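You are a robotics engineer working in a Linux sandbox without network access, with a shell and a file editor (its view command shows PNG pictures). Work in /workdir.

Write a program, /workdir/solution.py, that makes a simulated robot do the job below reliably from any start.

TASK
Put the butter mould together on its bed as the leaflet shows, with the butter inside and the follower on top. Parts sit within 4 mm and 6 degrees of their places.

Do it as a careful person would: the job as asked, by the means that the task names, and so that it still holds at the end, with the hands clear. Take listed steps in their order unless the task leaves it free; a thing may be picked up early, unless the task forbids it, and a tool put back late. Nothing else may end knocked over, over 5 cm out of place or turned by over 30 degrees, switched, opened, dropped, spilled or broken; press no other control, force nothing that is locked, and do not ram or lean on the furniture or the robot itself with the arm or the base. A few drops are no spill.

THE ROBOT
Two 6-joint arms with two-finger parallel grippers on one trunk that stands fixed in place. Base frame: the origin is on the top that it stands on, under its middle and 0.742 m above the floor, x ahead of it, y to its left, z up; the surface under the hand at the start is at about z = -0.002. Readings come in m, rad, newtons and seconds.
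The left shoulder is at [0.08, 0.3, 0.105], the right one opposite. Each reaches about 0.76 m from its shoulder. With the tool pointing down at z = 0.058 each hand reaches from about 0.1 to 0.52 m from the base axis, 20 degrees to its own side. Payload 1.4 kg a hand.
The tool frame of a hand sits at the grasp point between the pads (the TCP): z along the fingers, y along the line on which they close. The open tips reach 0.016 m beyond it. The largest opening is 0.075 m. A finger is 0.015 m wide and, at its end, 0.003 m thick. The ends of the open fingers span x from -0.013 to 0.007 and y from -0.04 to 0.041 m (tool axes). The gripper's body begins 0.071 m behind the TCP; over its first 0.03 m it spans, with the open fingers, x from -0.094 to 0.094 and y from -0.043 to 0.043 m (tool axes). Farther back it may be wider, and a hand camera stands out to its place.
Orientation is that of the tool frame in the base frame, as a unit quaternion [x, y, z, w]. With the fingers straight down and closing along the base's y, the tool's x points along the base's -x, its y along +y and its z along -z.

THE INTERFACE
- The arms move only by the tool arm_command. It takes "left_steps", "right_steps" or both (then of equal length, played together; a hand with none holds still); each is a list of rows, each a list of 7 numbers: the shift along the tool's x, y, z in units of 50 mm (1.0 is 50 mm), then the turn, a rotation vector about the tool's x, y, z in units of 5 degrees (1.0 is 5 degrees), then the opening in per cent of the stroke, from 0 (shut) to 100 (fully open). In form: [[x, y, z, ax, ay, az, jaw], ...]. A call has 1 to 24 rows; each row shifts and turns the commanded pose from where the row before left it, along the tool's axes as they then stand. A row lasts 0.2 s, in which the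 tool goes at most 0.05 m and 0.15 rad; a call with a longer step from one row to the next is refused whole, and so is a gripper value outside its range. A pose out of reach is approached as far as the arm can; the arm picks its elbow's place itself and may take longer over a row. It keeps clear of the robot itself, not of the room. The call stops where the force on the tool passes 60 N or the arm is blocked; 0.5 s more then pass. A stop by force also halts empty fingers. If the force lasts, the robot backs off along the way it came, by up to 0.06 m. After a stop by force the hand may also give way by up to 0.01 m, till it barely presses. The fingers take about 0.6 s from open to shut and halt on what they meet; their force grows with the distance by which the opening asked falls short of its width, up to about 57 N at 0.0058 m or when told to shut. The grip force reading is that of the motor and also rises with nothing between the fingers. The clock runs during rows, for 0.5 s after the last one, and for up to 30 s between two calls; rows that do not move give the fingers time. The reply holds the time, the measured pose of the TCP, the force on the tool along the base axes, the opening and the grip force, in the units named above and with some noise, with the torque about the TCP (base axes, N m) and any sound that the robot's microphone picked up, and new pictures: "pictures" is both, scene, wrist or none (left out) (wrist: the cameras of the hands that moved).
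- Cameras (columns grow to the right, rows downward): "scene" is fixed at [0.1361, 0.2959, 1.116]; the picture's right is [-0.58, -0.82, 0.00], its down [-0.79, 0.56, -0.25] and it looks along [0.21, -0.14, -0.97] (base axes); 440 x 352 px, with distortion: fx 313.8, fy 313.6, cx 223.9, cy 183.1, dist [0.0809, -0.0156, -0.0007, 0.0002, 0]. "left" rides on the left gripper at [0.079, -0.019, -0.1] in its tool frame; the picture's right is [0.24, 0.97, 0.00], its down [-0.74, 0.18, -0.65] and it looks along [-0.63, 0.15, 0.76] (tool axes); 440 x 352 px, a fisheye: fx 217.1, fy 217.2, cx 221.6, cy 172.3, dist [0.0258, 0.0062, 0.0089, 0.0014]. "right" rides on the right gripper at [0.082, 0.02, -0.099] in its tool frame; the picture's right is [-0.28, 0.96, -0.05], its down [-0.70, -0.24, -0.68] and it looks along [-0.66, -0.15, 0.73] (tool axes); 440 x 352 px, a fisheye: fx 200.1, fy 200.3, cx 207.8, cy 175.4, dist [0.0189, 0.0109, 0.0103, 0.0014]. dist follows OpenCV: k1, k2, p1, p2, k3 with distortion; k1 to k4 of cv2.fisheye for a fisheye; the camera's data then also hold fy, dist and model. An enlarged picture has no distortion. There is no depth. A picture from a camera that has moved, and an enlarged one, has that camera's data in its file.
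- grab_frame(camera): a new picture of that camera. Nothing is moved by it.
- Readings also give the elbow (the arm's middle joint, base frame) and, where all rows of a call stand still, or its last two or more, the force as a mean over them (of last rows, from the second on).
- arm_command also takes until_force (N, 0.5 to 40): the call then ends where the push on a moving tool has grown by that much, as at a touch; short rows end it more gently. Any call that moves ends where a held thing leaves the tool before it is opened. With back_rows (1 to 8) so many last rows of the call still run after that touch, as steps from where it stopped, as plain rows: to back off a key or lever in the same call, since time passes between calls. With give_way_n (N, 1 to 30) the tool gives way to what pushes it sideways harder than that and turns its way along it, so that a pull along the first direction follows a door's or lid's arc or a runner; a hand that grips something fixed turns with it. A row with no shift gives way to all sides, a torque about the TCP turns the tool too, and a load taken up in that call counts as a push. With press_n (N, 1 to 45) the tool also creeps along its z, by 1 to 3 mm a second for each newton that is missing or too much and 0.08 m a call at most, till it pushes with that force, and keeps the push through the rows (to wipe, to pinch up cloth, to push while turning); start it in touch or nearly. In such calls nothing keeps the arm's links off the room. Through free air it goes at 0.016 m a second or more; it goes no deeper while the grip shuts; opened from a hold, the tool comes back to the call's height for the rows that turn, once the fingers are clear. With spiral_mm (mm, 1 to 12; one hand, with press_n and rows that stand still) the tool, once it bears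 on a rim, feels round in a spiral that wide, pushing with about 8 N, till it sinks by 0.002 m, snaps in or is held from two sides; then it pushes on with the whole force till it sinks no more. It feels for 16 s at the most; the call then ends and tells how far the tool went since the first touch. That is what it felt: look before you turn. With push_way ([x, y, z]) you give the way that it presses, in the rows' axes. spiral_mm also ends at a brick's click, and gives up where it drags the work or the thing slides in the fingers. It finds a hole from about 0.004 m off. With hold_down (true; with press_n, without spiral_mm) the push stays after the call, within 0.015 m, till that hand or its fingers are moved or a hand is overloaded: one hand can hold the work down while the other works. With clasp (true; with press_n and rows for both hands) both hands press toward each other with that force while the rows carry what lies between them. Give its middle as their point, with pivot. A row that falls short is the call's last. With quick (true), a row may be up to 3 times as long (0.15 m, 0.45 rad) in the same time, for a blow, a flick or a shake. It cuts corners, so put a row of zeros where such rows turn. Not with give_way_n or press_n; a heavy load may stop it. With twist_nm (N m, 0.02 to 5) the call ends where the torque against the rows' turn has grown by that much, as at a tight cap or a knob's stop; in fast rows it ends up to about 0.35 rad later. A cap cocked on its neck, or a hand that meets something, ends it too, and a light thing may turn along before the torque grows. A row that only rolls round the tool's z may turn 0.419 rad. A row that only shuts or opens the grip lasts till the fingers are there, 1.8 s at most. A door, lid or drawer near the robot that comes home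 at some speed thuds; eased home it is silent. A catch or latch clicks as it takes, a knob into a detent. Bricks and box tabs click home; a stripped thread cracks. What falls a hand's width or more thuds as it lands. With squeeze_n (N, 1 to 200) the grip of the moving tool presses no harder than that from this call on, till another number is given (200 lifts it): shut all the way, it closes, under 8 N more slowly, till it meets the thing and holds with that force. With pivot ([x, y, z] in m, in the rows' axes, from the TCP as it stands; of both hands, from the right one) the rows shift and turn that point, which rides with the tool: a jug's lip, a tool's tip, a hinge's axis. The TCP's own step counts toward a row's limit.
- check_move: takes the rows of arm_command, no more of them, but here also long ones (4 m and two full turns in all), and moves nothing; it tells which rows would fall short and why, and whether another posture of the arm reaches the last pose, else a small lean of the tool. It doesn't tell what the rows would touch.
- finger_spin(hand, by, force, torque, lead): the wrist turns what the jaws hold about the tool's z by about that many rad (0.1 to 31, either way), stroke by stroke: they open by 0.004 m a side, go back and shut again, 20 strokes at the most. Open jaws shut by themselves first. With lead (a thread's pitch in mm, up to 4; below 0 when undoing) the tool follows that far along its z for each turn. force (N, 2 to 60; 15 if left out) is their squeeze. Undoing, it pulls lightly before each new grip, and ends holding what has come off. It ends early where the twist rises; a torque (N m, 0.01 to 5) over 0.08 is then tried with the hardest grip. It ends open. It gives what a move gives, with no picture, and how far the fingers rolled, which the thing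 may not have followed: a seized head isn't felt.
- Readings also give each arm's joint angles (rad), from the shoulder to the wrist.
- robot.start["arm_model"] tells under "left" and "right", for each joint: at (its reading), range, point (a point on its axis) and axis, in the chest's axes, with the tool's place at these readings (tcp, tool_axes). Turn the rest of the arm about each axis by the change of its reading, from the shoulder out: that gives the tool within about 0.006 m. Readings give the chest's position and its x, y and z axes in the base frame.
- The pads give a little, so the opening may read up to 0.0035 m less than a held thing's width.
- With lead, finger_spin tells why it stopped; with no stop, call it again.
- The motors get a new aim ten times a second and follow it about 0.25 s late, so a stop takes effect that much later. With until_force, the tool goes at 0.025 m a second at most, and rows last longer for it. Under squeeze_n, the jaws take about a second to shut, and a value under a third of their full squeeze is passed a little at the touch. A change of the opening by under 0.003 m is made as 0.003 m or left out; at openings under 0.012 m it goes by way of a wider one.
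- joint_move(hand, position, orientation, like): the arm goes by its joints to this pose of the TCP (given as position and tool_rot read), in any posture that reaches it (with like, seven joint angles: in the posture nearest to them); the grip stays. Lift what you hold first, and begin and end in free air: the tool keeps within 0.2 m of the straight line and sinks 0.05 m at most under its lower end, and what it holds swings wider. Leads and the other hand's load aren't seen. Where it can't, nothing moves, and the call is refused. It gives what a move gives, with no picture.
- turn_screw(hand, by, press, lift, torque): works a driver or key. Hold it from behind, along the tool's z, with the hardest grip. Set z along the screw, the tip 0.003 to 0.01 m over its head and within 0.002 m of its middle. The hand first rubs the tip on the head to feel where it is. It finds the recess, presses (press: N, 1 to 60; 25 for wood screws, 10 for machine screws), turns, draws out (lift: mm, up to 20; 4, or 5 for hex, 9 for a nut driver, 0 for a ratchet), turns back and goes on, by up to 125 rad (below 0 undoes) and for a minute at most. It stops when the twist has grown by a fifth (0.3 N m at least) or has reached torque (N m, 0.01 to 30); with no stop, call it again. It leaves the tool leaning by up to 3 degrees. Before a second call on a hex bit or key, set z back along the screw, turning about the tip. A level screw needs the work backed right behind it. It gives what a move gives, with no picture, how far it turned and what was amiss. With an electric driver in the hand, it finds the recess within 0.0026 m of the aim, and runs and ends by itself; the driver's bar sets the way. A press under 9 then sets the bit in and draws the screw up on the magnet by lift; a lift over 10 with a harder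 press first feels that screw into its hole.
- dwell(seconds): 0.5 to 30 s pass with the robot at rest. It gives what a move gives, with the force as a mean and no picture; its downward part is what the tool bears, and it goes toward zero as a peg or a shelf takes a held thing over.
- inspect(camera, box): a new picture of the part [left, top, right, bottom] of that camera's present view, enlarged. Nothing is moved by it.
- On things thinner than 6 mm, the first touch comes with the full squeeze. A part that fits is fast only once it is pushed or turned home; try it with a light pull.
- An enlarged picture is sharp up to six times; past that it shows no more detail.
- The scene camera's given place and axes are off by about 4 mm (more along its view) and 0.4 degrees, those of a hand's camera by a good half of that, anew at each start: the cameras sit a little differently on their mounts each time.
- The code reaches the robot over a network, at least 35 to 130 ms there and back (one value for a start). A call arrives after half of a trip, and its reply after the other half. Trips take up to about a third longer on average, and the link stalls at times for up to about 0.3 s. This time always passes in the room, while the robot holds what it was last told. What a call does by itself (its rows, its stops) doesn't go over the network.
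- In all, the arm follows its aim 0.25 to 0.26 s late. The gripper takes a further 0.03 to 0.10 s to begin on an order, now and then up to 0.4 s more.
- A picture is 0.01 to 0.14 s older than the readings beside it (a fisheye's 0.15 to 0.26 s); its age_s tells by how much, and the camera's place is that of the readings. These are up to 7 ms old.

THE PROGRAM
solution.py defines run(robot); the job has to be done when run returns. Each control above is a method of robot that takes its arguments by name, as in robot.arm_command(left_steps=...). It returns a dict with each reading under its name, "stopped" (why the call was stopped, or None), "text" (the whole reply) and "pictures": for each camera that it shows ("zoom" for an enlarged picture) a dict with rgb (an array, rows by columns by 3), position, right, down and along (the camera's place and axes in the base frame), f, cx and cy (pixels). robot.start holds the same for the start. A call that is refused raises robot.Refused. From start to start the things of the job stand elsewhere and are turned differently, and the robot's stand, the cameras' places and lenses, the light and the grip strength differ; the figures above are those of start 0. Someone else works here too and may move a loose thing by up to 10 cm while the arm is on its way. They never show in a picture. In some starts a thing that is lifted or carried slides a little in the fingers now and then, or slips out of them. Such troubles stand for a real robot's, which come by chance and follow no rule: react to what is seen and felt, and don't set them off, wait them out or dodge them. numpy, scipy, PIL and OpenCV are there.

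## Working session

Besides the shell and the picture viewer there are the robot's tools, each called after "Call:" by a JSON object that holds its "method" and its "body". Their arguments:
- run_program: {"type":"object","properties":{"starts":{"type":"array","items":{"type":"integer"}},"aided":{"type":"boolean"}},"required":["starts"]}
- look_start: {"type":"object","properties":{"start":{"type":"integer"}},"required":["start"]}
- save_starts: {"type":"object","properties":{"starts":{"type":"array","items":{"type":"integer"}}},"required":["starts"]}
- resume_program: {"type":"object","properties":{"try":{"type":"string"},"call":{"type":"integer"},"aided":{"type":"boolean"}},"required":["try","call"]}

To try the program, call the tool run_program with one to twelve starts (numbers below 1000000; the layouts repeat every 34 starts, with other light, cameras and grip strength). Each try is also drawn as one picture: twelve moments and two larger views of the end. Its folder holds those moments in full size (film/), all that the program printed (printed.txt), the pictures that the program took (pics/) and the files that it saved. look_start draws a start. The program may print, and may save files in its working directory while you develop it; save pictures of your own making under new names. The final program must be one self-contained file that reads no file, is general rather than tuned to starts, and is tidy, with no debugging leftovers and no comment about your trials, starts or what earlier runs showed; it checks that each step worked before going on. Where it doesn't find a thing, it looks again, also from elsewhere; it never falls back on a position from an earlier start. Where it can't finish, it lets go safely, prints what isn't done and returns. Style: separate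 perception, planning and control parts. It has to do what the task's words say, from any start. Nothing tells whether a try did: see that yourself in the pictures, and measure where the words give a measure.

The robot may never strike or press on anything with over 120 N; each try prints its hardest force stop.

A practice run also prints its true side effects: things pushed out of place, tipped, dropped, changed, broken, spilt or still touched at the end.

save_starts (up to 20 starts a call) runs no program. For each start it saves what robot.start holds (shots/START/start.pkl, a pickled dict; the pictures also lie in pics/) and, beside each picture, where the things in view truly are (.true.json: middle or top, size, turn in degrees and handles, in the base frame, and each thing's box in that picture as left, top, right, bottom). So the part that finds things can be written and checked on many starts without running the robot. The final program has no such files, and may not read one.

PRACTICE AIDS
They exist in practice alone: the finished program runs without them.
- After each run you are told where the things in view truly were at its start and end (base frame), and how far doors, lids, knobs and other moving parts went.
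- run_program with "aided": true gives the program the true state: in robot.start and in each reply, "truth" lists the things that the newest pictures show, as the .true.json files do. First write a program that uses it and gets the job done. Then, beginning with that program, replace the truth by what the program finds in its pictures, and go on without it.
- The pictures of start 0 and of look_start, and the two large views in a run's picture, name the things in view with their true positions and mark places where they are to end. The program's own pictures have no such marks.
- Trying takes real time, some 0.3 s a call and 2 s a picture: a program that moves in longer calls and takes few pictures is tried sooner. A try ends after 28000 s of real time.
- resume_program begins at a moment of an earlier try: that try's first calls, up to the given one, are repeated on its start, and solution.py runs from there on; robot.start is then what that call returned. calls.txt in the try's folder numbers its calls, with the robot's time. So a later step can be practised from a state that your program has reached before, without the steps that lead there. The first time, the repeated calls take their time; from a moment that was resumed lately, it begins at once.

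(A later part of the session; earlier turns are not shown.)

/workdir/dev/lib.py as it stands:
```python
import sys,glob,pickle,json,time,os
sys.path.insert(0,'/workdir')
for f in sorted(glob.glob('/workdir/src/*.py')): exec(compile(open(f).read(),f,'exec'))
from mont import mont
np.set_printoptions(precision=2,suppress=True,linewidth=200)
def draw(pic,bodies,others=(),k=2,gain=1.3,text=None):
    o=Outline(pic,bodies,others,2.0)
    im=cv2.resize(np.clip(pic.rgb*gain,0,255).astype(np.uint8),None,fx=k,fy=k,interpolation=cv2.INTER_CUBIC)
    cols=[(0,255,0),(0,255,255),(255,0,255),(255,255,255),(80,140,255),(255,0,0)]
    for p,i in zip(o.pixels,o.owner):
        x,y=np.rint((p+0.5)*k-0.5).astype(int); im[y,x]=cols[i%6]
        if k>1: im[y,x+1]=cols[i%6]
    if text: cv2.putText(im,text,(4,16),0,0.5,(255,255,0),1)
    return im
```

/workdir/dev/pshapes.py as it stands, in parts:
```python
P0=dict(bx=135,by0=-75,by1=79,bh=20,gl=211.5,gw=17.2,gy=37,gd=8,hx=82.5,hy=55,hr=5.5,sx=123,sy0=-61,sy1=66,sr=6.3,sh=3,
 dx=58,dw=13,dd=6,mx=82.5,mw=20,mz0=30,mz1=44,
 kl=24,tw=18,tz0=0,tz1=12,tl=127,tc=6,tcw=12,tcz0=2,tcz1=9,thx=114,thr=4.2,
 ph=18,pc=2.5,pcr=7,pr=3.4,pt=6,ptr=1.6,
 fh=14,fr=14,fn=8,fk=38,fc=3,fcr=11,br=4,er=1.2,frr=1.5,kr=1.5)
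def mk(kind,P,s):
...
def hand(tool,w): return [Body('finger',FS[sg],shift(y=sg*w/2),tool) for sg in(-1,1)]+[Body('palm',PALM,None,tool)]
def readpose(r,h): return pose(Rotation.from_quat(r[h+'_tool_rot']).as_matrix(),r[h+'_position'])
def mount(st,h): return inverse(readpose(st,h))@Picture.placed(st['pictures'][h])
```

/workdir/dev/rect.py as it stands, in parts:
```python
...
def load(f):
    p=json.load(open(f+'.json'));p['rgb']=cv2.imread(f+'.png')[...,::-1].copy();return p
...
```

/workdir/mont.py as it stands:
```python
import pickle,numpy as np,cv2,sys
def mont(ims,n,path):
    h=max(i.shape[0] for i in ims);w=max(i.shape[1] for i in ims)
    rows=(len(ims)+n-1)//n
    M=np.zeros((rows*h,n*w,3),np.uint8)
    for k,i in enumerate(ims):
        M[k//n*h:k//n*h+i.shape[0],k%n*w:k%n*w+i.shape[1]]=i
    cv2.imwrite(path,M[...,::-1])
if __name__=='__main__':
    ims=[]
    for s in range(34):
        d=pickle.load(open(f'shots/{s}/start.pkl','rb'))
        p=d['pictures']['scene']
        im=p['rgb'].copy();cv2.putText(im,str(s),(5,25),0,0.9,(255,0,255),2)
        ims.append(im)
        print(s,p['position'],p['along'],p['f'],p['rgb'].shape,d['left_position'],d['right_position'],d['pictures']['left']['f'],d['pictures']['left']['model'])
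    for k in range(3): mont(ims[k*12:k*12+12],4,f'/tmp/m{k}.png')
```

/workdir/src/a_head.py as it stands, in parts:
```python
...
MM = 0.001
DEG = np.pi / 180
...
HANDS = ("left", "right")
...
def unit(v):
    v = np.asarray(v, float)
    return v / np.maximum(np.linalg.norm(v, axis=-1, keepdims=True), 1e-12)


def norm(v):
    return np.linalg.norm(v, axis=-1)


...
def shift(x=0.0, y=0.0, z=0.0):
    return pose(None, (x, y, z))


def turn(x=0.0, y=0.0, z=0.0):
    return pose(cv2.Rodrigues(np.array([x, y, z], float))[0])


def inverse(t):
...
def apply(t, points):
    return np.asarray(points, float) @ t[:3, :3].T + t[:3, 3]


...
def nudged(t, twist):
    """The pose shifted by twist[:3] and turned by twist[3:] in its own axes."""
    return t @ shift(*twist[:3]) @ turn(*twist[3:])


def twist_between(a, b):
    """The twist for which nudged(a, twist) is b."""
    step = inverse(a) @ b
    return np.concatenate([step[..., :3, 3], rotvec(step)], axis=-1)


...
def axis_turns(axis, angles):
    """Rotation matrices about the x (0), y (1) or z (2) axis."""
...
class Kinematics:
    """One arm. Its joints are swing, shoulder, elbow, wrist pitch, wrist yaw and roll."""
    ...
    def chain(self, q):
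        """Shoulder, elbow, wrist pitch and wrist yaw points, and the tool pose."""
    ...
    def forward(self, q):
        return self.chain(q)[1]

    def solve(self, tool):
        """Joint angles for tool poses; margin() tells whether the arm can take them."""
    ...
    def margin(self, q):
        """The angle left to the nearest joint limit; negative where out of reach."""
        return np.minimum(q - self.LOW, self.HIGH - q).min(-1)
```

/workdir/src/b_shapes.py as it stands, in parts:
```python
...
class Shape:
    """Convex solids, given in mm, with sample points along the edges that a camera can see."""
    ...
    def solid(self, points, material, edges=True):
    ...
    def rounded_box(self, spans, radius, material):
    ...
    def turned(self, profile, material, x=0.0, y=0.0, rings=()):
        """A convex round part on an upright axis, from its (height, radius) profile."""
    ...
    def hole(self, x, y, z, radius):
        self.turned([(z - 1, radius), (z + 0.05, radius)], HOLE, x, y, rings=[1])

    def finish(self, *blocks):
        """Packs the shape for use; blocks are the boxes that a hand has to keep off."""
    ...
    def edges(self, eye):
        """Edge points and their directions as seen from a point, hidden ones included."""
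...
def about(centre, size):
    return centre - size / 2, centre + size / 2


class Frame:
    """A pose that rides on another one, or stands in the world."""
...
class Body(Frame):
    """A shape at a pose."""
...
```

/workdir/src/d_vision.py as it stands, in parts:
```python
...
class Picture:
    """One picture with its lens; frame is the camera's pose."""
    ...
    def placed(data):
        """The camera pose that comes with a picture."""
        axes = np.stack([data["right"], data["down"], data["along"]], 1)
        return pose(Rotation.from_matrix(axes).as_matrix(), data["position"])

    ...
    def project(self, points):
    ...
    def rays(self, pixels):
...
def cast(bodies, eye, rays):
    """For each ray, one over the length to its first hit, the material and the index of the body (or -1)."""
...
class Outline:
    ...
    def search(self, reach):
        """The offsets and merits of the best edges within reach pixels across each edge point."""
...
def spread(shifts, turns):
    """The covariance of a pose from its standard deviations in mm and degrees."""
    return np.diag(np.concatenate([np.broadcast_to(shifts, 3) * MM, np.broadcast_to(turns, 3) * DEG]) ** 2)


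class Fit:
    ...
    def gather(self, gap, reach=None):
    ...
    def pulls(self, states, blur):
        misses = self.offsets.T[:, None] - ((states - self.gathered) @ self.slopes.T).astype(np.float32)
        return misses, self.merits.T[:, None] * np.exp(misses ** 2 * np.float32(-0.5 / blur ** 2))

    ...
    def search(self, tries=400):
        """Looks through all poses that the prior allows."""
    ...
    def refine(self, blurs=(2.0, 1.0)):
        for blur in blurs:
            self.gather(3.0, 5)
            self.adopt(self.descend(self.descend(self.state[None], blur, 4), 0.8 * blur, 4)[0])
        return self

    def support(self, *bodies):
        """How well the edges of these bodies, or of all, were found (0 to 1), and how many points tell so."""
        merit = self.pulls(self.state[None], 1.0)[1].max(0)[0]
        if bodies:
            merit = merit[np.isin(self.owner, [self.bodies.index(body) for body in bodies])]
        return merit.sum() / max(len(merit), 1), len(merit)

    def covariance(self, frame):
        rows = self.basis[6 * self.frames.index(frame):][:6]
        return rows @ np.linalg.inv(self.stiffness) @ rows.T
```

View /tmp/a.png

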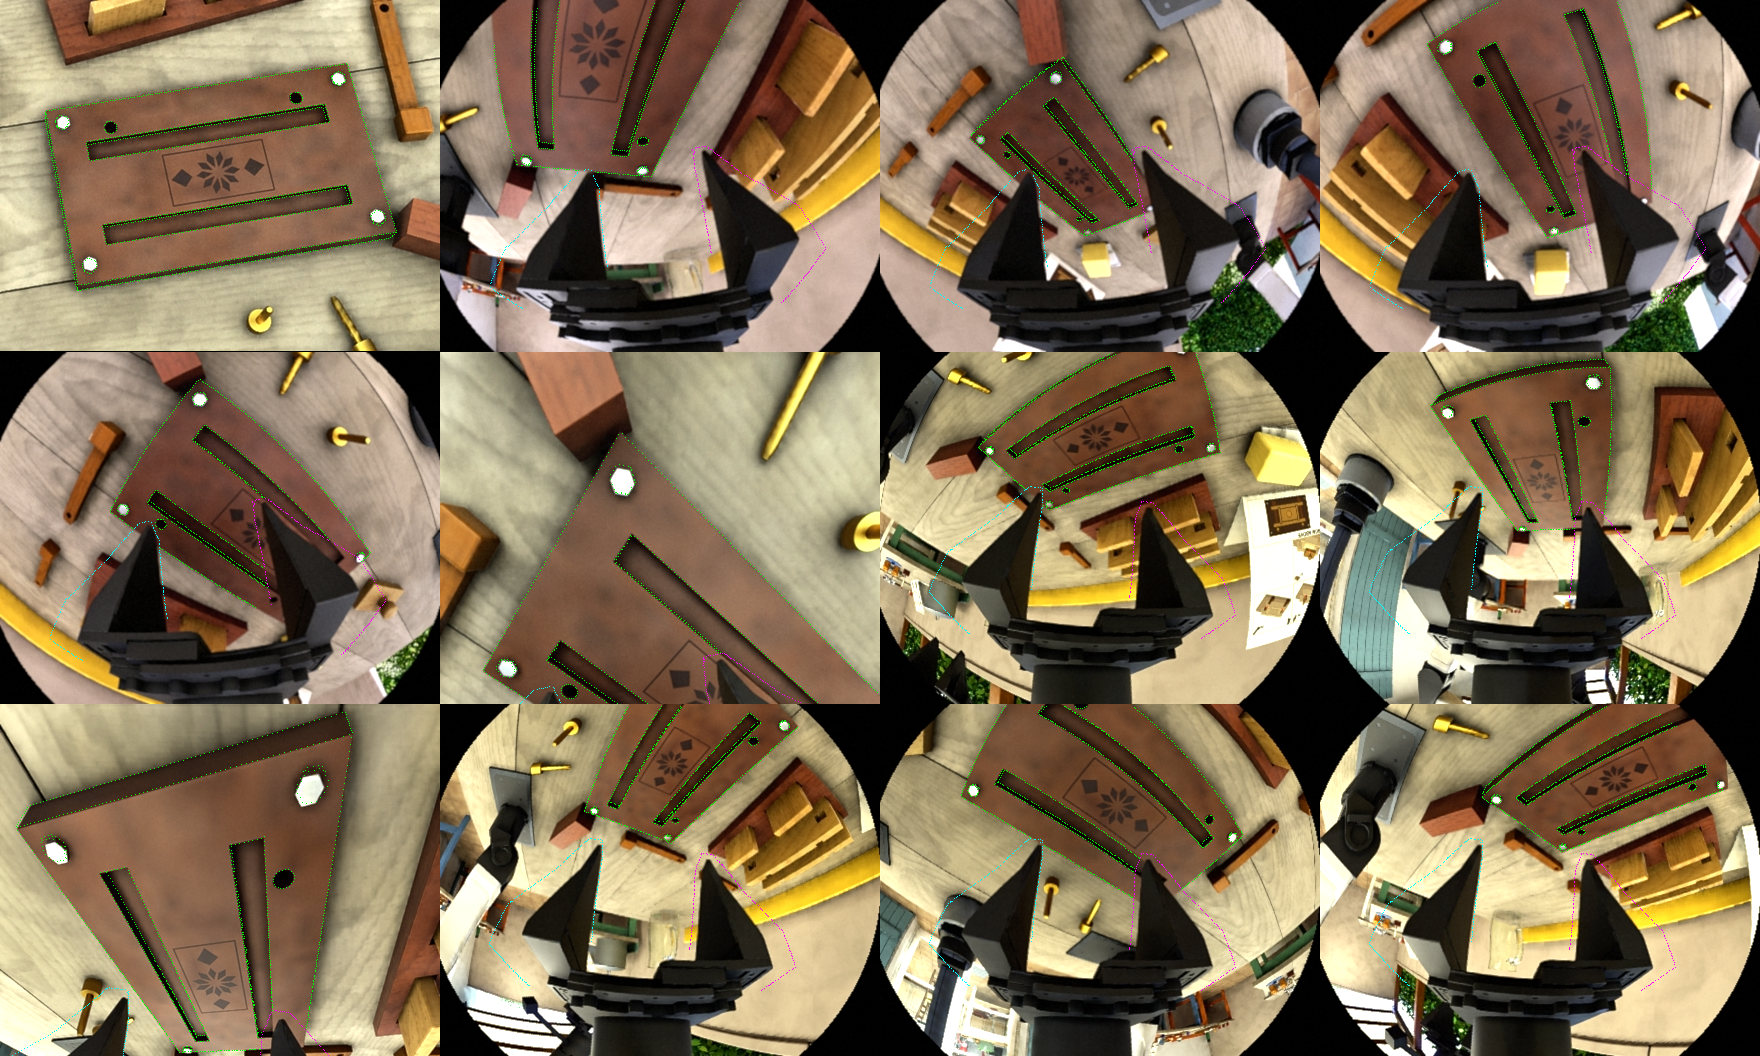

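```bash
cd /workdir; cat > dev/ba.py <<'E'
from scipy.spatial import cKDTree
def ba(groups,P,names,s,iters=5,sig=2.0):
    """groups: (pictures,bodies,others,free)"""
    for it in range(iters):
        cache={}
        def shp(kind,n=None):
            if (kind,n) not in cache: cache[kind,n]=mk(kind,{**P,n:P[n]+0.03} if n else P,s)
            return cache[kind,n]
        H=np.eye(len(names))/sig**2;g=np.zeros(len(names));sup=[]
        for pics,bodies,others,free in groups:
            for b in bodies: b.shape=shp(getattr(b,'mk',b.kind))
            F=Fit(pics,bodies,others,free).refine((1.5,));F.gather(3.0,5);sup.append(F.support()[0])
            Js=[]
            for o in F.outlines:
                J=np.zeros((len(o.points),len(names)))
                for i,b in enumerate(bodies):
                    m=o.owner==i
                    if not m.any(): continue
                    W=b.world;eye=apply(inverse(W),o.picture.eye);loc=apply(inverse(W),o.points[m])
                    p0,t0=b.shape.edges(eye);t0=t0[cKDTree(p0).query(loc)[1]]
                    for k,n in enumerate(names):
                        p1,t1=shp(getattr(b,'mk',b.kind),n).edges(eye)
                        d,j=cKDTree(np.c_[p1,np.abs(t1)*0.004]).query(np.c_[loc,np.abs(t0)*0.004])
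                        dp=p1[j]-loc;dp-=t0*(dp*t0).sum(1)[:,None];dp[norm(dp)>0.07e-3]=0
                        J[m,k]=((o.picture.project(apply(W,loc+dp))-o.pixels[m])*o.normals[m]).sum(1)/0.03
                Js.append(J)
            J=np.concatenate(Js);ms,w=F.pulls(F.state[None],2.5 if it<2 else 1.3);ms=ms[:,0];w=w[:,0]
            r=(w**2*ms).sum(0)/((w**2).sum(0)+1e-12);w=w.max(0)
            A=F.slopes;AA=np.linalg.inv(A.T@(A*w[:,None])+np.eye(A.shape[1])/Fit.WEIGHT);JA=J.T@(A*w[:,None])
            H+=J.T@(J*w[:,None])-JA@AA@JA.T;g+=J.T@(w*r)-JA@AA@(A.T@(w*r)-F.state/Fit.WEIGHT)
        d=np.linalg.solve(H,g)
        for n,x in zip(names,d): P[n]+=float(np.clip(x*1.2,-1.5,1.5))
    sd=np.sqrt(np.diag(np.linalg.inv(H)))
    print('sup %.3f'%np.mean(sup),' '.join('%s=%.2f(%.2f,%+.2f)'%(n,P[n],e,x) for n,e,x in zip(names,sd,d)))
E
cat > /tmp/t.py <<'E'
exec(open('dev/lib.py').read());exec(open('dev/pshapes.py').read());exec(open('dev/ba.py').read())
s=1.019;P=dict(P0)
out=pickle.load(open('dev/cal.pkl','rb'))
for tag in ('calz','cal'):
  G=[]
  for o in out:
    if o['l']['tag']!=tag: continue
    tool=Frame(o['T']);G.append(([Picture(o['l']['pic'],Frame(o['M'],tool))],[Body('bed',None,o['bed'])],hand(tool,0.075),{tool:spread(20,5)}))
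  ba(G[::1 if tag=='calz' else 3],P,'by0 by1 bh gl gw gy gd hx hy hr sx sy0 sy1 sr sh'.split(),s,7)
log,st=pickle.load(open('runs/008_start20/log.pkl','rb'))
zt=-0.0037
def at(x,y,z,yaw): return shift(x,y,z)@turn(z=yaw*DEG)
def things(name):
    if name=='holder': return [('side',at(.516,-.093,zt+.005,-85)),('side',at(.567,-.089,zt+.005,-85)),('end',at(.449,-.042,zt+.005,96)),('end',at(.458,-.154,zt+.005,95)),('holder',at(.51,-.093,zt,-85))]
    if name=='bar': return [('bar',at(.357,-.274,zt,-5)@shift(x=-.0585))]
    if name=='pin': return [('pin',at(.138,-.162,.003,15)@turn(y=-82*DEG)@shift(z=.0214))]
    if name=='follower': return [('follower',at(.247,.182,zt,-69))]
    if name=='butter': return [('butter',at(.411,.145,.0045,64))]
ims=[]
for name,ps in dict(holder='dx dw dd mx mw mz0 mz1 er',bar='kl tw tz0 tz1 tc tcw tcz1 thx thr kr',pin='ph pc pcr pr pt ptr',follower='fh fr fn fk fc frr',butter='br').items():
    G=[]
    for l,z in zip(log,log[1:]):
        if l['tag']!=name: continue
        M=mount(st,l['cam']);tool=Frame(Picture.placed(l['pic'])@inverse(M));cam=Frame(M,tool);H=hand(tool,0.075)
        B=[Body(k,mk(k,P,s),T) for k,T in things(name)]
        Fit([Picture(l['pic'],cam)],B,H,{tool:spread(8,2)}).search(1500).search().refine()
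        pic=Picture(z['pic'],cam);F=Fit([pic],B,H,{tool:spread(2,1)}).search().refine()
        free={tool:spread(20,5)};free.update({b:spread((1,1,0.0 if b.kind!='holder' else 1),(0,0,1)) for b in B[1:]})
        G.append(([pic],B,H,free))
    if name=='pin': G=G[1:3]
    ba(G,P,ps.split(),s,8)
    for g in G[:3 if name in('holder','bar') else 2]: ims.append(draw(g[0][0],g[1],g[2],k=1,gain=1.6))
    if name=='holder': print(np.mean([[(inverse(g[1][-1].local)@b.local)[:3,3]/s*1000 for b in g[1][:4]] for g in G],0))
mont(ims,4,'/tmp/a.png')
E
python3 /tmp/t.py
```

```text
sup 0.620 by0=-74.93(0.04,-0.00) by1=79.78(0.06,+0.00) bh=21.81(0.10,-0.00) gl=211.72(0.09,-0.00) gw=17.17(0.02,-0.00) gy=36.99(0.02,+0.00) gd=7.83(0.05,-0.00) hx=82.10(0.06,-0.00) hy=55.01(0.06,+0.00) hr=5.37(0.03,+0.00) sx=122.21(0.04,-0.00) sy0=-59.90(0.06,-0.00) sy1=65.12(0.08,-0.00) sr=5.73(0.03,+0.00) sh=3.82(0.08,+0.00)
sup 0.594 by0=-74.94(0.06,+0.00) by1=79.75(0.08,-0.00) bh=21.22(0.22,+0.00) gl=211.62(0.16,-0.00) gw=17.30(0.04,-0.00) gy=36.95(0.03,-0.00) gd=8.74(0.08,-0.00) hx=82.16(0.10,-0.00) hy=54.93(0.10,-0.00) hr=5.05(0.06,+0.00) sx=122.28(0.09,+0.00) sy0=-60.06(0.11,+0.01) sy1=65.28(0.14,-0.00) sr=5.42(0.06,-0.01) sh=3.64(0.16,+0.02)
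sup 0.655 dx=57.99(0.09,+0.00) dw=13.34(0.16,+0.00) dd=5.95(0.08,+0.00) mx=82.10(0.07,-0.00) mw=19.78(0.12,+0.01) mz0=29.35(0.09,+0.01) mz1=44.14(0.09,+0.00) er=1.31(0.06,+0.00)
[[  0.04   5.51   5.5 ]
 [  0.18  55.07   5.5 ]
 [-55.15 -56.42   5.5 ]
 [ 55.09 -56.31   5.5 ]]
sup 0.694 kl=24.13(0.09,+0.00) tw=17.73(0.06,+0.00) tz0=0.29(0.15,+0.01) tz1=11.83(0.10,+0.00) tc=6.76(0.33,-0.01) tcw=12.24(0.38,-0.01) tcz1=9.63(0.24,+0.01) thx=112.95(0.18,+0.01) thr=4.08(0.06,+0.00) kr=3.16(0.15,-0.00)
sup 0.582 ph=17.70(0.24,-0.08) pc=2.04(0.06,+0.00) pcr=7.04(0.09,-0.00) pr=3.57(0.02,-0.00) pt=6.00(2.00,-0.00) ptr=2.31(0.11,+0.00)
sup 0.483 fh=18.01(0.14,+0.00) fr=14.64(0.06,+0.00) fn=9.89(0.14,+0.07) fk=42.14(0.22,+0.02) fc=-1.49(0.19,-0.09) frr=3.53(0.19,+0.01)
sup 0.543 br=6.61(0.19,+0.00)
```

View /tmp/a.png

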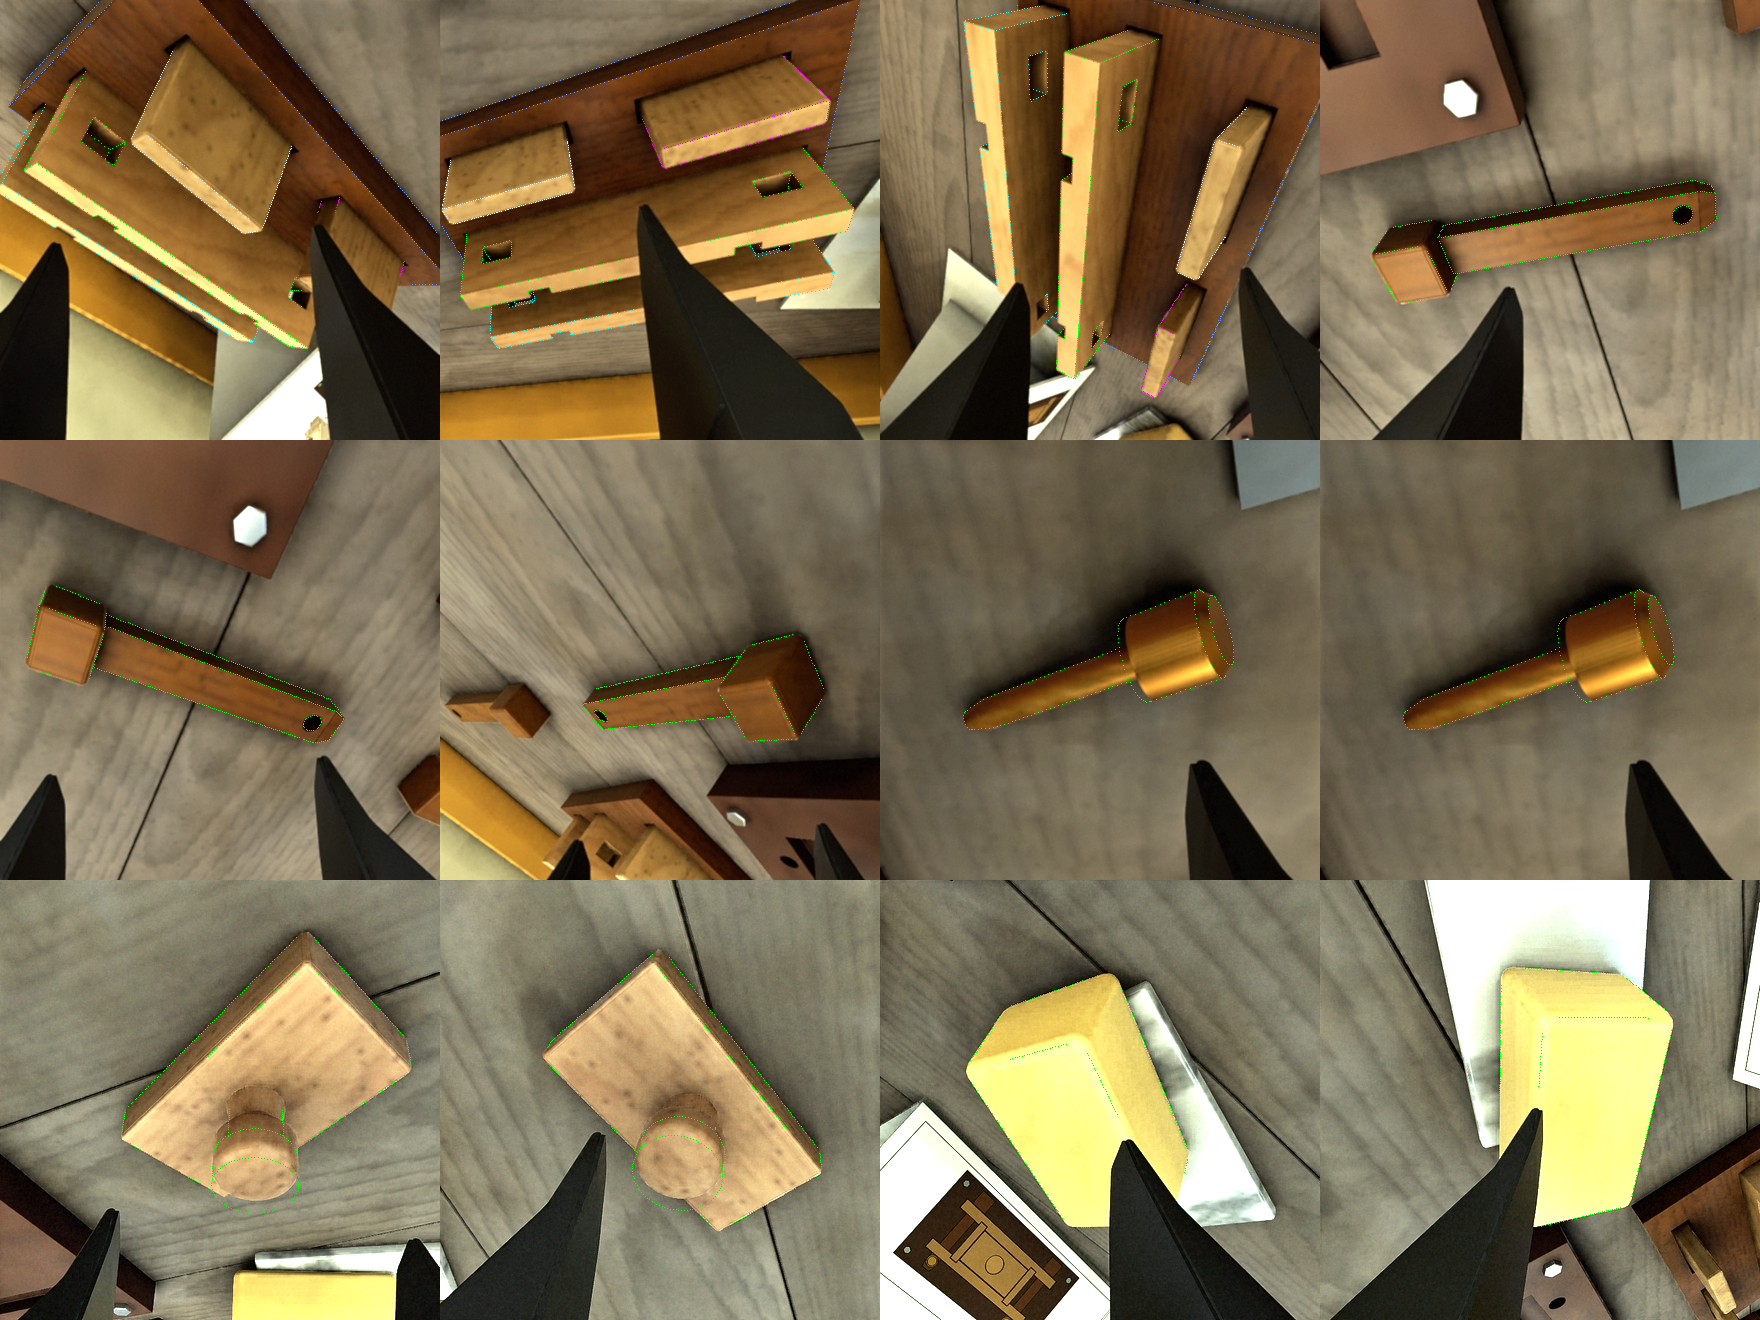

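```bash
cd /workdir
cat > /tmp/t.py <<'E'
exec(open('dev/lib.py').read());exec(open('dev/pshapes.py').read())
from scipy.optimize import least_squares
s=1.019;P=dict(P0,by1=80,bh=22,gl=211.6,hx=82,hr=5.25,sx=122,sy0=-60,sy1=65,sr=5.6,sh=4,bx=134.8)
out=pickle.load(open('dev/cal.pkl','rb'))
S=mk('bed',P,s)
for o in out:
    tool=Frame(o['T']);F=Fit([Picture(o['l']['pic'],Frame(o['M'],tool))],[Body('bed',S,o['bed'])],hand(tool,0.075),{tool:spread(20,5)}).refine();o['T']=tool.local;o['C']=F.covariance(tool)
print(np.mean([np.sqrt(np.diag(o['C'])) for o in out],0)/[MM,MM,MM,DEG,DEG,DEG])
U=np.array([MM,MM,MM,DEG,DEG,DEG])
print('zoom vs fish',np.std([twist_between(a['T'],b['T'])/U for a,b in zip(out,out[1:]) if b['l']['tag']=='calz'],0))
def torques(K,q):
    def V(q):
        p,T=K.chain(q);return 9.8*(1.2*p[1,2]+0.8*p[2,2]+0.4*p[3,2]+0.7*apply(T,[-.044,0,-.1])[2])
    return np.array([-(V(q+e*1e-4)-V(q))/1e-4 for e in np.eye(6)])
for run in ('007_start20','007_start54'):
  O=[o for o in out if o['run']==run and o['l']['tag']=='cal']
  for k,o in enumerate(O):
    o['K']=Kinematics(o['l']['cam']);o['q']=o['K'].solve(o['T0']);o['tau']=torques(o['K'],o['q']);o['dir']=np.sign(o['q']-O[k-1]['q']) if k else np.zeros(6)
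  for use in ((1,0,0,0,0),(1,1,0,0,0),(1,1,1,0,0),(1,1,0,1,0),(1,1,0,0,1),(1,1,1,1,1)):
    def res(x,show=False):
        r=[]
        for o in O:
            y=x[7:43] if o['l']['cam']=='left' else x[43:79]
            T=o['K'].forward(o['q']+y[:6]*DEG+use[1]*y[12:18]*DEG*o['tau']+use[2]*y[18:24]*DEG*o['dir']+use[3]*y[24:30]*DEG*(o['q']-[0,.4,1.4,1.3,0,0]))
            T=shift(*o['K'].foot)@nudged(np.eye(4),use[4]*y[30:36]*U)@shift(*-o['K'].foot)@T
            C=inverse(o['bed'])@o['T']@o['M'];C[:3,3]*=1+x[6]/100
            r.append(twist_between(nudged(T,y[6:12]*U),nudged(o['bed'],x[:6]*U)@C@inverse(o['M']))/U)
        r=np.array(r)
        if show: return r
        pr=np.array([2]*6+[2,2,2,.25,.25,.25]+[1]*18+[2,2,2,.5,.5,.5])
        return np.r_[(r/[1,1,1,.3,.3,.3]).ravel(),x[:7]/[20,20,20,.05,.05,3,2],x[7:]/np.r_[pr,pr]]
    x=least_squares(res,np.zeros(79),max_nfev=4).x
    print(run,use,res(x,True).std(0),'bed',x[:7])
    if use in((1,1,1,0,0),): print(x[7:31].reshape(-1,6),'\n',x[43:67].reshape(-1,6))
    if use==(1,1,0,0,0) and run=='007_start20':
        for o,r in list(zip(O,res(x,True)))[:22]: print((o['K'].solve(nudged(o['T0'],r*U))-o['q'])/DEG,o['dir'].astype(int),o['tau'][3:])
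E
python3 /tmp/t.py
```

```text
[0.65 0.67 0.54 0.27 0.29 0.12]
zoom vs fish [0.38 0.29 0.2  0.12 0.17 0.05]
007_start20 (1, 0, 0, 0, 0) [1.46 1.23 1.46 0.38 0.25 0.23] bed [ 0.41  3.34  1.22 -0.4   0.04 -0.5  -0.26]
007_start20 (1, 1, 0, 0, 0) [1.23 1.24 1.23 0.38 0.26 0.22] bed [ 0.48  3.04  0.84 -0.39  0.04 -0.53 -0.3 ]
[-0.37 -0.45  0.43 -0.22 -0.26 -0.37] [0 0 0 0 0 0] [-0.02 -0.14 -0.  ]
[ 0.65  0.06 -0.17  0.14  0.46  0.79] [ 1 -1  1  1 -1 -1] [0.12 0.02 0.  ]
[ 0.26 -0.42  0.59 -0.42  0.13  0.16] [-1  1 -1 -1  1 -1] [ 0.01  0.01 -0.  ]
[ 0.09 -0.15  0.33 -0.51 -0.19  0.17] [-1  1  1  1  1  1] [-0.23 -0.02  0.  ]
[ 0.18 -0.16  0.64 -0.43  0.47  0.4 ] [ 1  1 -1  1 -1 -1] [-0.01 -0.   -0.  ]
[ 0.02 -0.56  0.96 -1.11  0.17  0.02] [-1 -1  1 -1 -1  1] [-0.14  0.08  0.  ]
[ 0.35  0.17  0.26 -0.19  0.39  0.61] [ 1 -1 -1  1  1 -1] [-0.05 -0.06 -0.  ]
[ 0.71  0.43 -0.13 -0.22  0.14  0.78] [-1 -1  1 -1 -1  1] [-0.26 -0.04 -0.  ]
[ 0.42  0.02 -0.04  0.04  0.29  0.36] [-1 -1 -1 -1 -1 -1] [-0.02  0.12 -0.  ]
[ 0.15 -0.18  0.28 -0.21  0.19 -0.02] [ 1  1 -1 -1  1  1] [ 0.22 -0.15 -0.  ]
[ 0.06 -0.15  0.06  0.02  0.15  0.02] [-1 -1  1 -1 -1 -1] [0.22 0.05 0.  ]
[ 0.56 -0.25  0.42 -0.35  0.45  0.68] [ 1 -1 -1  1  1  1] [ 0.09  0.01 -0.  ]
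[0.33 0.09 0.01 0.37 0.26 0.48] [ 1 -1  1 -1  1  1] [ 0.03 -0.21 -0.  ]
[ 0.08  0.46 -0.43  0.48 -0.13  0.12] [-1 -1 -1  1 -1 -1] [ 0.01  0.04 -0.  ]
[ 0.3  -0.36  0.15  0.04  0.16  0.3 ] [-1 -1  1 -1  1  1] [ 0.06 -0.03 -0.  ]
[-0.33 -0.66  0.42 -0.35 -0.02 -0.33] [ 1 -1  1 -1 -1 -1] [ 0.58 -0.01 -0.  ]
[ 0.08  0.49 -0.8   0.63 -0.04  0.1 ] [-1  1 -1  1 -1  1] [-0.08  0.    0.  ]
[ 0.03 -0.6   0.47 -0.3   0.12 -0.06] [-1 -1  1 -1 -1 -1] [ 0.31  0.08 -0.  ]
[-0.15 -0.16  0.2  -0.14  0.16  0.03] [ 1  1 -1  1  1 -1] [ 0.07  0.02 -0.  ]
[ 0.33  0.18 -0.18  0.09  0.3   0.56] [ 1 -1  1  1  1  1] [ 0.1  -0.01  0.  ]
[ 0.05 -0.18  0.11  0.04  0.1  -0.05] [ 1 -1  1 -1  1  1] [ 0.2  -0.14  0.  ]
[-1.03 -0.28  0.73 -0.56 -0.77 -1.08] [-1  1 -1  1 -1  1] [-0.09  0.14 -0.  ]
007_start20 (1, 1, 1, 0, 0) [1.23 1.27 1.15 0.36 0.25 0.16] bed [ 0.49  3.08  0.86 -0.38  0.05 -0.56 -0.34]
[[-0.91 -0.72  0.13 -0.7   0.65 -1.72]
 [ 0.5  -1.48 -0.14 -0.41 -0.19 -0.18]
 [ 0.    0.04  0.17  0.59  0.56  0.  ]
 [-0.08  0.12  0.11  0.03 -0.04 -0.13]] 
 [[ 0.75 -1.38  0.17 -1.07  0.84  2.5 ]
 [-1.26  0.78 -0.04  0.3  -0.04  0.64]
 [ 0.    0.09  0.27  0.5   0.06 -0.  ]
 [-0.02 -0.01 -0.06 -0.   -0.04 -0.01]]
007_start20 (1, 1, 0, 1, 0) [0.97 1.14 1.19 0.37 0.26 0.25] bed [ 0.62  2.93  0.85 -0.33  0.03 -0.54 -0.04]
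007_start20 (1, 1, 0, 0, 1) [1.   0.93 0.62 0.25 0.19 0.15] bed [ 0.5   2.08  0.95 -0.09  0.01 -0.51 -0.13]
007_start20 (1, 1, 1, 1, 1) [0.76 0.74 0.54 0.22 0.19 0.11] bed [ 0.57  1.96  0.94 -0.08  0.01 -0.6   0.04]
007_start54 (1, 0, 0, 0, 0) [0.94 1.02 1.23 0.3  0.28 0.23] bed [ 0.19  0.84 -0.5  -0.19 -0.02 -0.54 -0.63]
007_start54 (1, 1, 0, 0, 0) [0.85 0.92 1.16 0.3  0.28 0.22] bed [ 0.3   0.51 -0.99 -0.19 -0.02 -0.59 -0.55]
007_start54 (1, 1, 1, 0, 0) [0.81 0.9  1.02 0.26 0.28 0.18] bed [ 0.54  0.98 -0.66 -0.18 -0.02 -0.67 -0.64]
[[-0.12  0.19 -0.22  0.45  0.47 -0.96]
 [ 1.97 -2.53 -1.58  0.05 -0.2   0.09]
 [-0.    0.05 -0.3   0.54  0.88  0.  ]
 [-0.12  0.06  0.13 -0.06 -0.08 -0.09]] 
 [[-0.15 -0.93 -0.38 -0.05  1.22  2.06]
 [-0.52 -2.   -1.76  0.12 -0.18  0.28]
 [-0.    0.11 -0.04  0.7  -0.    0.  ]
 [-0.06 -0.14 -0.02 -0.04  0.01  0.  ]]
007_start54 (1, 1, 0, 1, 0) [0.8  0.88 1.13 0.29 0.27 0.21] bed [ 0.79  0.76 -0.5  -0.19 -0.01 -0.66 -0.65]
007_start54 (1, 1, 0, 0, 1) [0.67 0.83 0.58 0.23 0.21 0.13] bed [ 0.24 -1.09 -0.51 -0.02 -0.02 -0.44 -0.55]
007_start54 (1, 1, 1, 1, 1) [0.55 0.65 0.46 0.2  0.21 0.07] bed [ 0.49 -1.06 -0.27 -0.03 -0.01 -0.55 -0.62]
```

```bash
cd /workdir
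cat > src/c_kit.py <<'E'


class Kit:
    """The mould's parts at one scale, and where they belong on the bed and in the holder.

    The bed's frame has its origin in the middle of the mould's floor, x along the grooves and
    y toward the pin holes. A part's origin is in the middle of its underside; a bar's lies under
    its head, with x toward the tip, and a pin's in its head, with z away from the tip.
    """

    PIN_SLOPE = 7.5 * DEG

    def __init__(self, scale):
        self.scale, self.mm = scale, scale * MM
        spacings = dict(bed=2, holder=3, side=1.5, end=1.5, bar=1, pin=0.7, butter=2, follower=1.5, block=2)
        self.shapes = {kind: getattr(self, kind)(Shape(scale, spacing)) for kind, spacing in spacings.items()}

    def at(self, x=0.0, y=0.0, z=0.0, degrees=0.0):
        return shift(x * self.mm, y * self.mm, z * self.mm) @ turn(z=degrees * DEG)

    def body(self, kind, local=None, parent=None):
        return Body(kind, self.shapes[kind], local, parent)

    @staticmethod
    def bed(shape):
        plate = [about(0, 269.6), (-75, 80), (-22, 0)]
        shape.box(plate, WALNUT, [[about(0, 211.6), about(y, 17.2), (-8, 1)] for y in (-37, 37)])
        bolts = list(itertools.product((-122, 122), (-60, 65)))
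        for x, y in bolts:
            shape.solid([(x + 5.6 * np.sin(a), y + 5.6 * np.cos(a), z)
                         for a in np.arange(6) * np.pi / 3 for z in (0, 4)], STEEL)
        for x in (-82, 82):
            shape.hole(x, 55, 0, 5.25)
        return shape.finish(plate, *[[about(x, 12), about(y, 12), (0, 4)] for x, y in bolts])

    @staticmethod
    def holder(shape):
        plate = [about(0, 236), about(0, 156), (0, 18)]
        shape.box(plate, TEAK)
        return shape.finish(plate)

    @staticmethod
    def side(shape):
        board = [about(0, 210), about(0, 16), (0, 66)]
        mortises = [[about(x, 19.8), (-9, 9), (29.6, 44)] for x in (-82, 82)]
        dados = [[about(x, 13.4), (2, 9), (-1, 67)] for x in (-58, 58)]
        shape.box(board, MAPLE, mortises + dados)
        return shape.finish(board)

    @staticmethod
    def end(shape):
        board = [about(0, 68.4), about(0, 12), (0, 58)]
        shape.rounded_box(board, 1.3, MAPLE)
        return shape.finish(board)

    @staticmethod
    def bar(shape):
        head, shaft = [about(0, 24), about(0, 26), (0, 24)], [(12, 121), about(0, 17.9), (0, 12)]
        shape.rounded_box(head, 2.0, TEAK)
        shape.solid(list(itertools.product(*shaft)) + list(itertools.product([127], about(0, 12.4), (2.4, 9.6))), TEAK)
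        shape.hole(113, 0, 12, 4.1)
        return shape.finish(head, [(12, 127), about(0, 18), (0, 12)])

    @staticmethod
    def pin(shape):
        shape.turned([(-8, 9), (6, 9), (8, 7)], BRASS, rings=[0, 1, 2])
        shape.turned([(-52, 2), (-46, 3.5), (-8, 3.5)], BRASS, rings=[0])
        return shape.finish([about(0, 17), about(0, 17), (-8, 8)], [about(0, 7), about(0, 7), (-52, -8)])

    @staticmethod
    def butter(shape):
        pat = [about(0, 98), about(0, 53), (0, 46)]
        shape.rounded_box(pat, 5.0, BUTTER)
        return shape.finish(pat)

    @staticmethod
    def follower(shape):
        plate = [about(0, 100.8), about(0, 55.8), (0, 18)]
        shape.rounded_box(plate, 2.0, BEECH)
        shape.turned([(18, 10.5), (41, 10.5)], BEECH)
        shape.turned([(41, 13), (43, 15), (51, 15), (53, 13)], BEECH, rings=[1, 2])
        return shape.finish(plate, [about(0, 28), about(0, 28), (18, 53)])

    @staticmethod
    def block(shape):
        block = [about(0, 90), about(0, 44), about(0, 32)]
        shape.box(block, TEAK)
        return shape.finish(block)

    def in_holder(self):
        return [("side", self.at(0, 6, 5)), ("side", self.at(0, 56, 5)),
                ("end", self.at(-55, -56, 5)), ("end", self.at(55, -56, 5))]

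    def rests(self, kind):
        """The ways in which a thing can lie on a level top, the usual one first."""
        quarter, half = turn(x=np.pi / 2), turn(x=np.pi)
        return {
            "bed": [self.at(z=22)],
            "holder": [self.at()],
            "side": [self.at(), self.at(0, 33, 8) @ quarter, self.at(0, -33, 8) @ quarter.T],
            "end": [self.at(), self.at(0, 29, 6) @ quarter],
            "bar": [self.at(-50), self.at(-50, 9, 13) @ turn(y=2 * DEG) @ quarter,
                    self.at(-50, -9, 13) @ turn(y=2 * DEG) @ quarter.T, self.at(-50, 0, 25) @ turn(y=6 * DEG) @ half],
            "pin": [self.at(-15, 0, 10) @ turn(y=self.PIN_SLOPE - np.pi / 2), self.at(z=8) @ half],
            "butter": [self.at(), self.at(0, 23, 26.5) @ quarter],
            "follower": [self.at()],
            "block": [self.at(z=16), self.at(z=22) @ quarter, self.at(z=45) @ turn(y=np.pi / 2)],
        }[kind]


def robot_shape(*boxes):
    shape = Shape()
    for spans in boxes:
        shape.box(spans, ROBOT, edges=False)
    return shape.finish(*boxes)


class Figure:
    """The bulk of one arm: solids that hide things from a camera, and balls that keep it off them."""

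    FINGER = np.array([(16, -5, 6, 3), (-20, -32, 10, 11), (-37, -47, 12, 17), (-48, -66, 13, 24),
                       (-54, -90, 13, 26), (-71, -92, 13, 26)], float)     # z, least x, most x, thickness
    PALM = robot_shape([(-100, 12), (-45, 45), (-92, -62)], [(-75, -13), (-31, 31), (-200, -92)])
    LINKS = [robot_shape([(-33, 33), (-38, 38), (-35, 295)]),
             robot_shape([(-92, -28), (-32, 32), (0, 280)], [(-92, 38), (-48, 48), (-38, 75)]),
             robot_shape([(-92, 36), (-38, 38), (-112, 35)])]
    CAMERA = robot_shape([(-16, 16), (-16, 16), (-20, 14)])

    def __init__(self, hand, mount):
        self.kin, self.tool = Kinematics(hand), Frame()
        self.camera = Frame(mount, self.tool)
        self.fingers = [Body("finger", self.finger(sign, 0.0), None, self.tool) for sign in (-1, 1)]
        self.gloves = [Body("robot", self.finger(sign, 1.0), None, finger) for sign, finger in zip((-1, 1), self.fingers)]
        self.links = [Body("robot", shape) for shape in self.LINKS]
        self.palm = Body("robot", self.PALM, None, self.tool)
        stalk = Shape()
        ends = np.array([(-20, 0, -120), mount[:3, 3] / MM - (0, 0, 5)])
        stalk.solid([end + (0, y, z) for end in ends for y in (-7, 7) for z in (-7, 7)], ROBOT, False)
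        self.bracket = [Body("robot", self.CAMERA, None, self.camera), Body("robot", stalk.finish(), None, self.tool)]

    @classmethod
    def finger(cls, sign, skin):
        shape = Shape(1.0, 1.0)
        for upper, lower in zip(cls.FINGER, cls.FINGER[1:]):
            shape.solid([(x, sign * y, z + skin) for z, x0, x1, thick in (upper, lower)
                         for x in (x0 - skin, x1 + skin) for y in (-0.3 * skin, thick + 2 * skin)], ROBOT)
        return shape.finish()

    def link_poses(self, q):
        q = np.asarray(q, float)
        points = self.kin.chain(q)[0]
        out = np.zeros(q.shape[:-1] + (3, 4, 4))
        out[..., :3, :3] = axis_turns(2, q[..., :1]) @ axis_turns(1, np.cumsum(q[..., 1:4], -1))
        out[..., :3, 3], out[..., 3, 3] = points[..., [0, 1, 3], :], 1
        return out

    def set(self, tool, opening):
        self.tool.local = tool
        for link, where in zip(self.links, self.link_poses(self.kin.solve(tool))):
            link.local = where
        for sign, finger in zip((-1, 1), self.fingers):
            finger.local = shift(y=sign * opening / 2)

    def solids(self, own_view):
        return self.gloves + [self.palm] + self.links + ([] if own_view else self.bracket)

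    def hand_balls(self, opening):
        """Centres (tool frame) and radii of balls that cover the hand, with some room to spare."""
        balls = []
        for z in (14.5, 10, 4, -4, -14, -26, -38, -50, -62):
            x0, x1, thick = (np.interp(-z, -self.FINGER[:, 0], self.FINGER[:, i]) for i in (1, 2, 3))
            r = thick / 2
            for x in np.linspace(x0 + r, x1 - r, int((x1 - x0) / max(thick, 9)) + 1):
                balls += [(x, sign * (opening / MM / 2 + r), z, r + (15 - z) * 0.07) for sign in (-1, 1)]
        balls += [(x, y, -80, 22) for x in (-84, -44, -4) for y in (-29, 0, 29)]
        balls += [(-50, 0, -112, 45), (-44, 0, -140, 40), (-44, 0, -170, 45)]
        camera = self.camera.local[:3, 3] / MM
        balls += [(*camera, 25), (*(0.65 * camera + (-7, 0, -45)), 14), (*(0.35 * camera + (-13, 0, -80)), 14)]
        return np.array(balls) * MM

    def arm_balls(self, q):
        """Centres (world) and radii of balls that cover upper arm, forearm and wrist."""
        local = np.array([(0, 0, 70, 45), (0, 0, 135, 42), (0, 0, 200, 42), (1, 0, 0, 58), (1, -55, 40, 55),
                          (1, -60, 110, 42), (1, -60, 175, 42), (2, 0, -74, 50), (2, -55, -55, 48), (2, -60, 0, 50)])
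        poses = self.link_poses(q)[..., local[:, 0], :3, :]
        centres = poses[..., 3] + (poses[..., 0] * local[:, 1:2] + poses[..., 2] * local[:, 2:3]) * MM
        return centres, local[:, 3] * MM


def robot_stand():
    """The arms' feet and the mast between them."""
    foot = robot_shape([(-40, 40), (-102, 102), (-10, 20)], [(-42, 52), (-45, 45), (0, 140)])
    mast = robot_shape([(-50, 50), (-50, 50), (-10, 70)], [(-40, 28), (-28, 28), (0, 130)])
    pole = robot_shape([(-22, 22), (-22, 22), (0, 750)])
    return [Body("robot", foot, shift(*Kinematics(hand).foot)) for hand in HANDS] + [
        Body("robot", mast), Body("robot", pole, shift(z=0.08) @ turn(y=-16 * DEG))]
E
cat > /tmp/t.py <<'E'
exec(open('dev/lib.py').read());exec(open('dev/pshapes.py').read())
ims=[]
def maskdraw(pic,B,k=1):
    px=np.stack(np.meshgrid(np.arange(pic.size[0]),np.arange(pic.size[1])),-1).reshape(-1,2)
    m=(cast(B,pic.eye,pic.rays(px))[2]>=0).reshape(pic.size[::-1]).astype(np.uint8)
    im=pic.rgb.copy();im[(m-cv2.erode(m,np.ones((3,3))))>0]=(0,255,0);return im
for s in (8,10,13,27,29,42):
    st=pickle.load(open(f'shots/{s}/start.pkl','rb'));B=robot_stand();Fs={}
    for h in HANDS:
        f=Fs[h]=Figure(h,mount(st,h));f.set(readpose(st,h),0.075);B+=f.solids(False)
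    ims.append(maskdraw(Picture(st['pictures']['scene'],Frame(Picture.placed(st['pictures']['scene']))),B))
for h in HANDS: ims.append(maskdraw(Picture(st['pictures'][h],Fs[h].camera),Fs[h].solids(True)))
mont(ims,4,'/tmp/a.png')
Ms={h:np.array([mount(pickle.load(open(f'shots/{s}/start.pkl','rb')),h) for s in range(34)]) for h in HANDS}
for h in HANDS: print(Ms[h][:,:3,3].mean(0)*1000,Ms[h][:,:3,3].std(0)*1000,Ms[h][:,:3,2].mean(0),Ms[h][:,:3,2].std(0))
print(len(f.hand_balls(.04)))
# observer pose search (left)
f=Figure('left',Ms['left'][0]);rng=np.random.default_rng(0)
G=np.array([(x,y,0) for x in np.linspace(.1,.6,6) for y in np.linspace(-.3,.5,9)])
BED=np.array([(x,y,.04) for x in np.linspace(.2,.5,4) for y in np.linspace(-.3,.35,7)])
def seen(T,G):
    C=T@f.camera.local;d=unit(G-C[:3,3])@C[:3,:3]
    return (d[:,2]>np.cos(50*DEG))&(d[:,1]>-0.68)&(d[:,1]<-0.05+0.6*np.abs(d[:,0]))
def score(q):
    if f.kin.margin(q)<0.06 or q[1]<-0.35: return -9
    p,T=f.kin.chain(q);hb=f.hand_balls(0.);c=apply(T,hb[:,:3]);low=(c[:,2]-hb[:,3]).min();far=(norm(c[:,:2]-f.kin.foot[:2])+hb[:,3]).max()
    rw=(p[3,:2]-f.kin.foot[:2])@[np.cos(q[0]),np.sin(q[0])]
    return seen(T,G).mean()+seen(T,BED).mean()-10*max(0,.30-low)-4*far-1.0*(T@f.camera.local)[2,3]-20*max(0,.1-rw)-max(0,abs(q[0])-.5)
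for k in range(4):
    best=max((rng.uniform([-1,-.35,.3,0,-1.5,-2],[.5,.3,2,1.5,1.5,2]) for _ in range(300)),key=score);sb=score(best)
    for i in range(1200):
        q=best+rng.normal(size=6)*rng.choice([.02,.1]);sc=score(q)
        if sc>sb: best,sb=q,sc
    T=f.kin.forward(best);print(best,'%.2f %.2f %.2f'%(sb,seen(T,G).mean(),seen(T,BED).mean()),T[:3,3],(T@f.camera.local)[:3,3],(T@f.camera.local)[:3,2])
E
python3 /tmp/t.py
```

```text
[ 80.67 -16.1  -96.95] [2.91 3.25 1.65] [-0.65  0.13  0.75] [0.04 0.04 0.03]
[ 81.25  15.29 -97.53] [3.16 3.17 1.65] [-0.64 -0.13  0.76] [0.04 0.04 0.03]
77
[ 0.19 -0.34  1.03  1.47  1.19 -1.3 ] -0.32 0.46 0.68 [0.2  0.15 0.52] [0.1  0.2  0.58] [ 0.82 -0.32 -0.47]
[ 0.4  -0.35  1.43  1.47  0.33  1.55] 0.19 0.69 0.93 [0.3  0.39 0.32] [0.2  0.46 0.36] [ 0.72 -0.61 -0.34]
[ 0.3  -0.35  1.45  1.47  0.37  1.62] 0.18 0.70 0.93 [0.31 0.36 0.31] [0.23 0.45 0.36] [ 0.6  -0.72 -0.34]
[-0.18 -0.35  1.2   1.47  0.79 -0.86] -0.11 0.56 0.79 [0.21 0.13 0.42] [0.1  0.17 0.48] [ 0.86 -0.29 -0.43]
```

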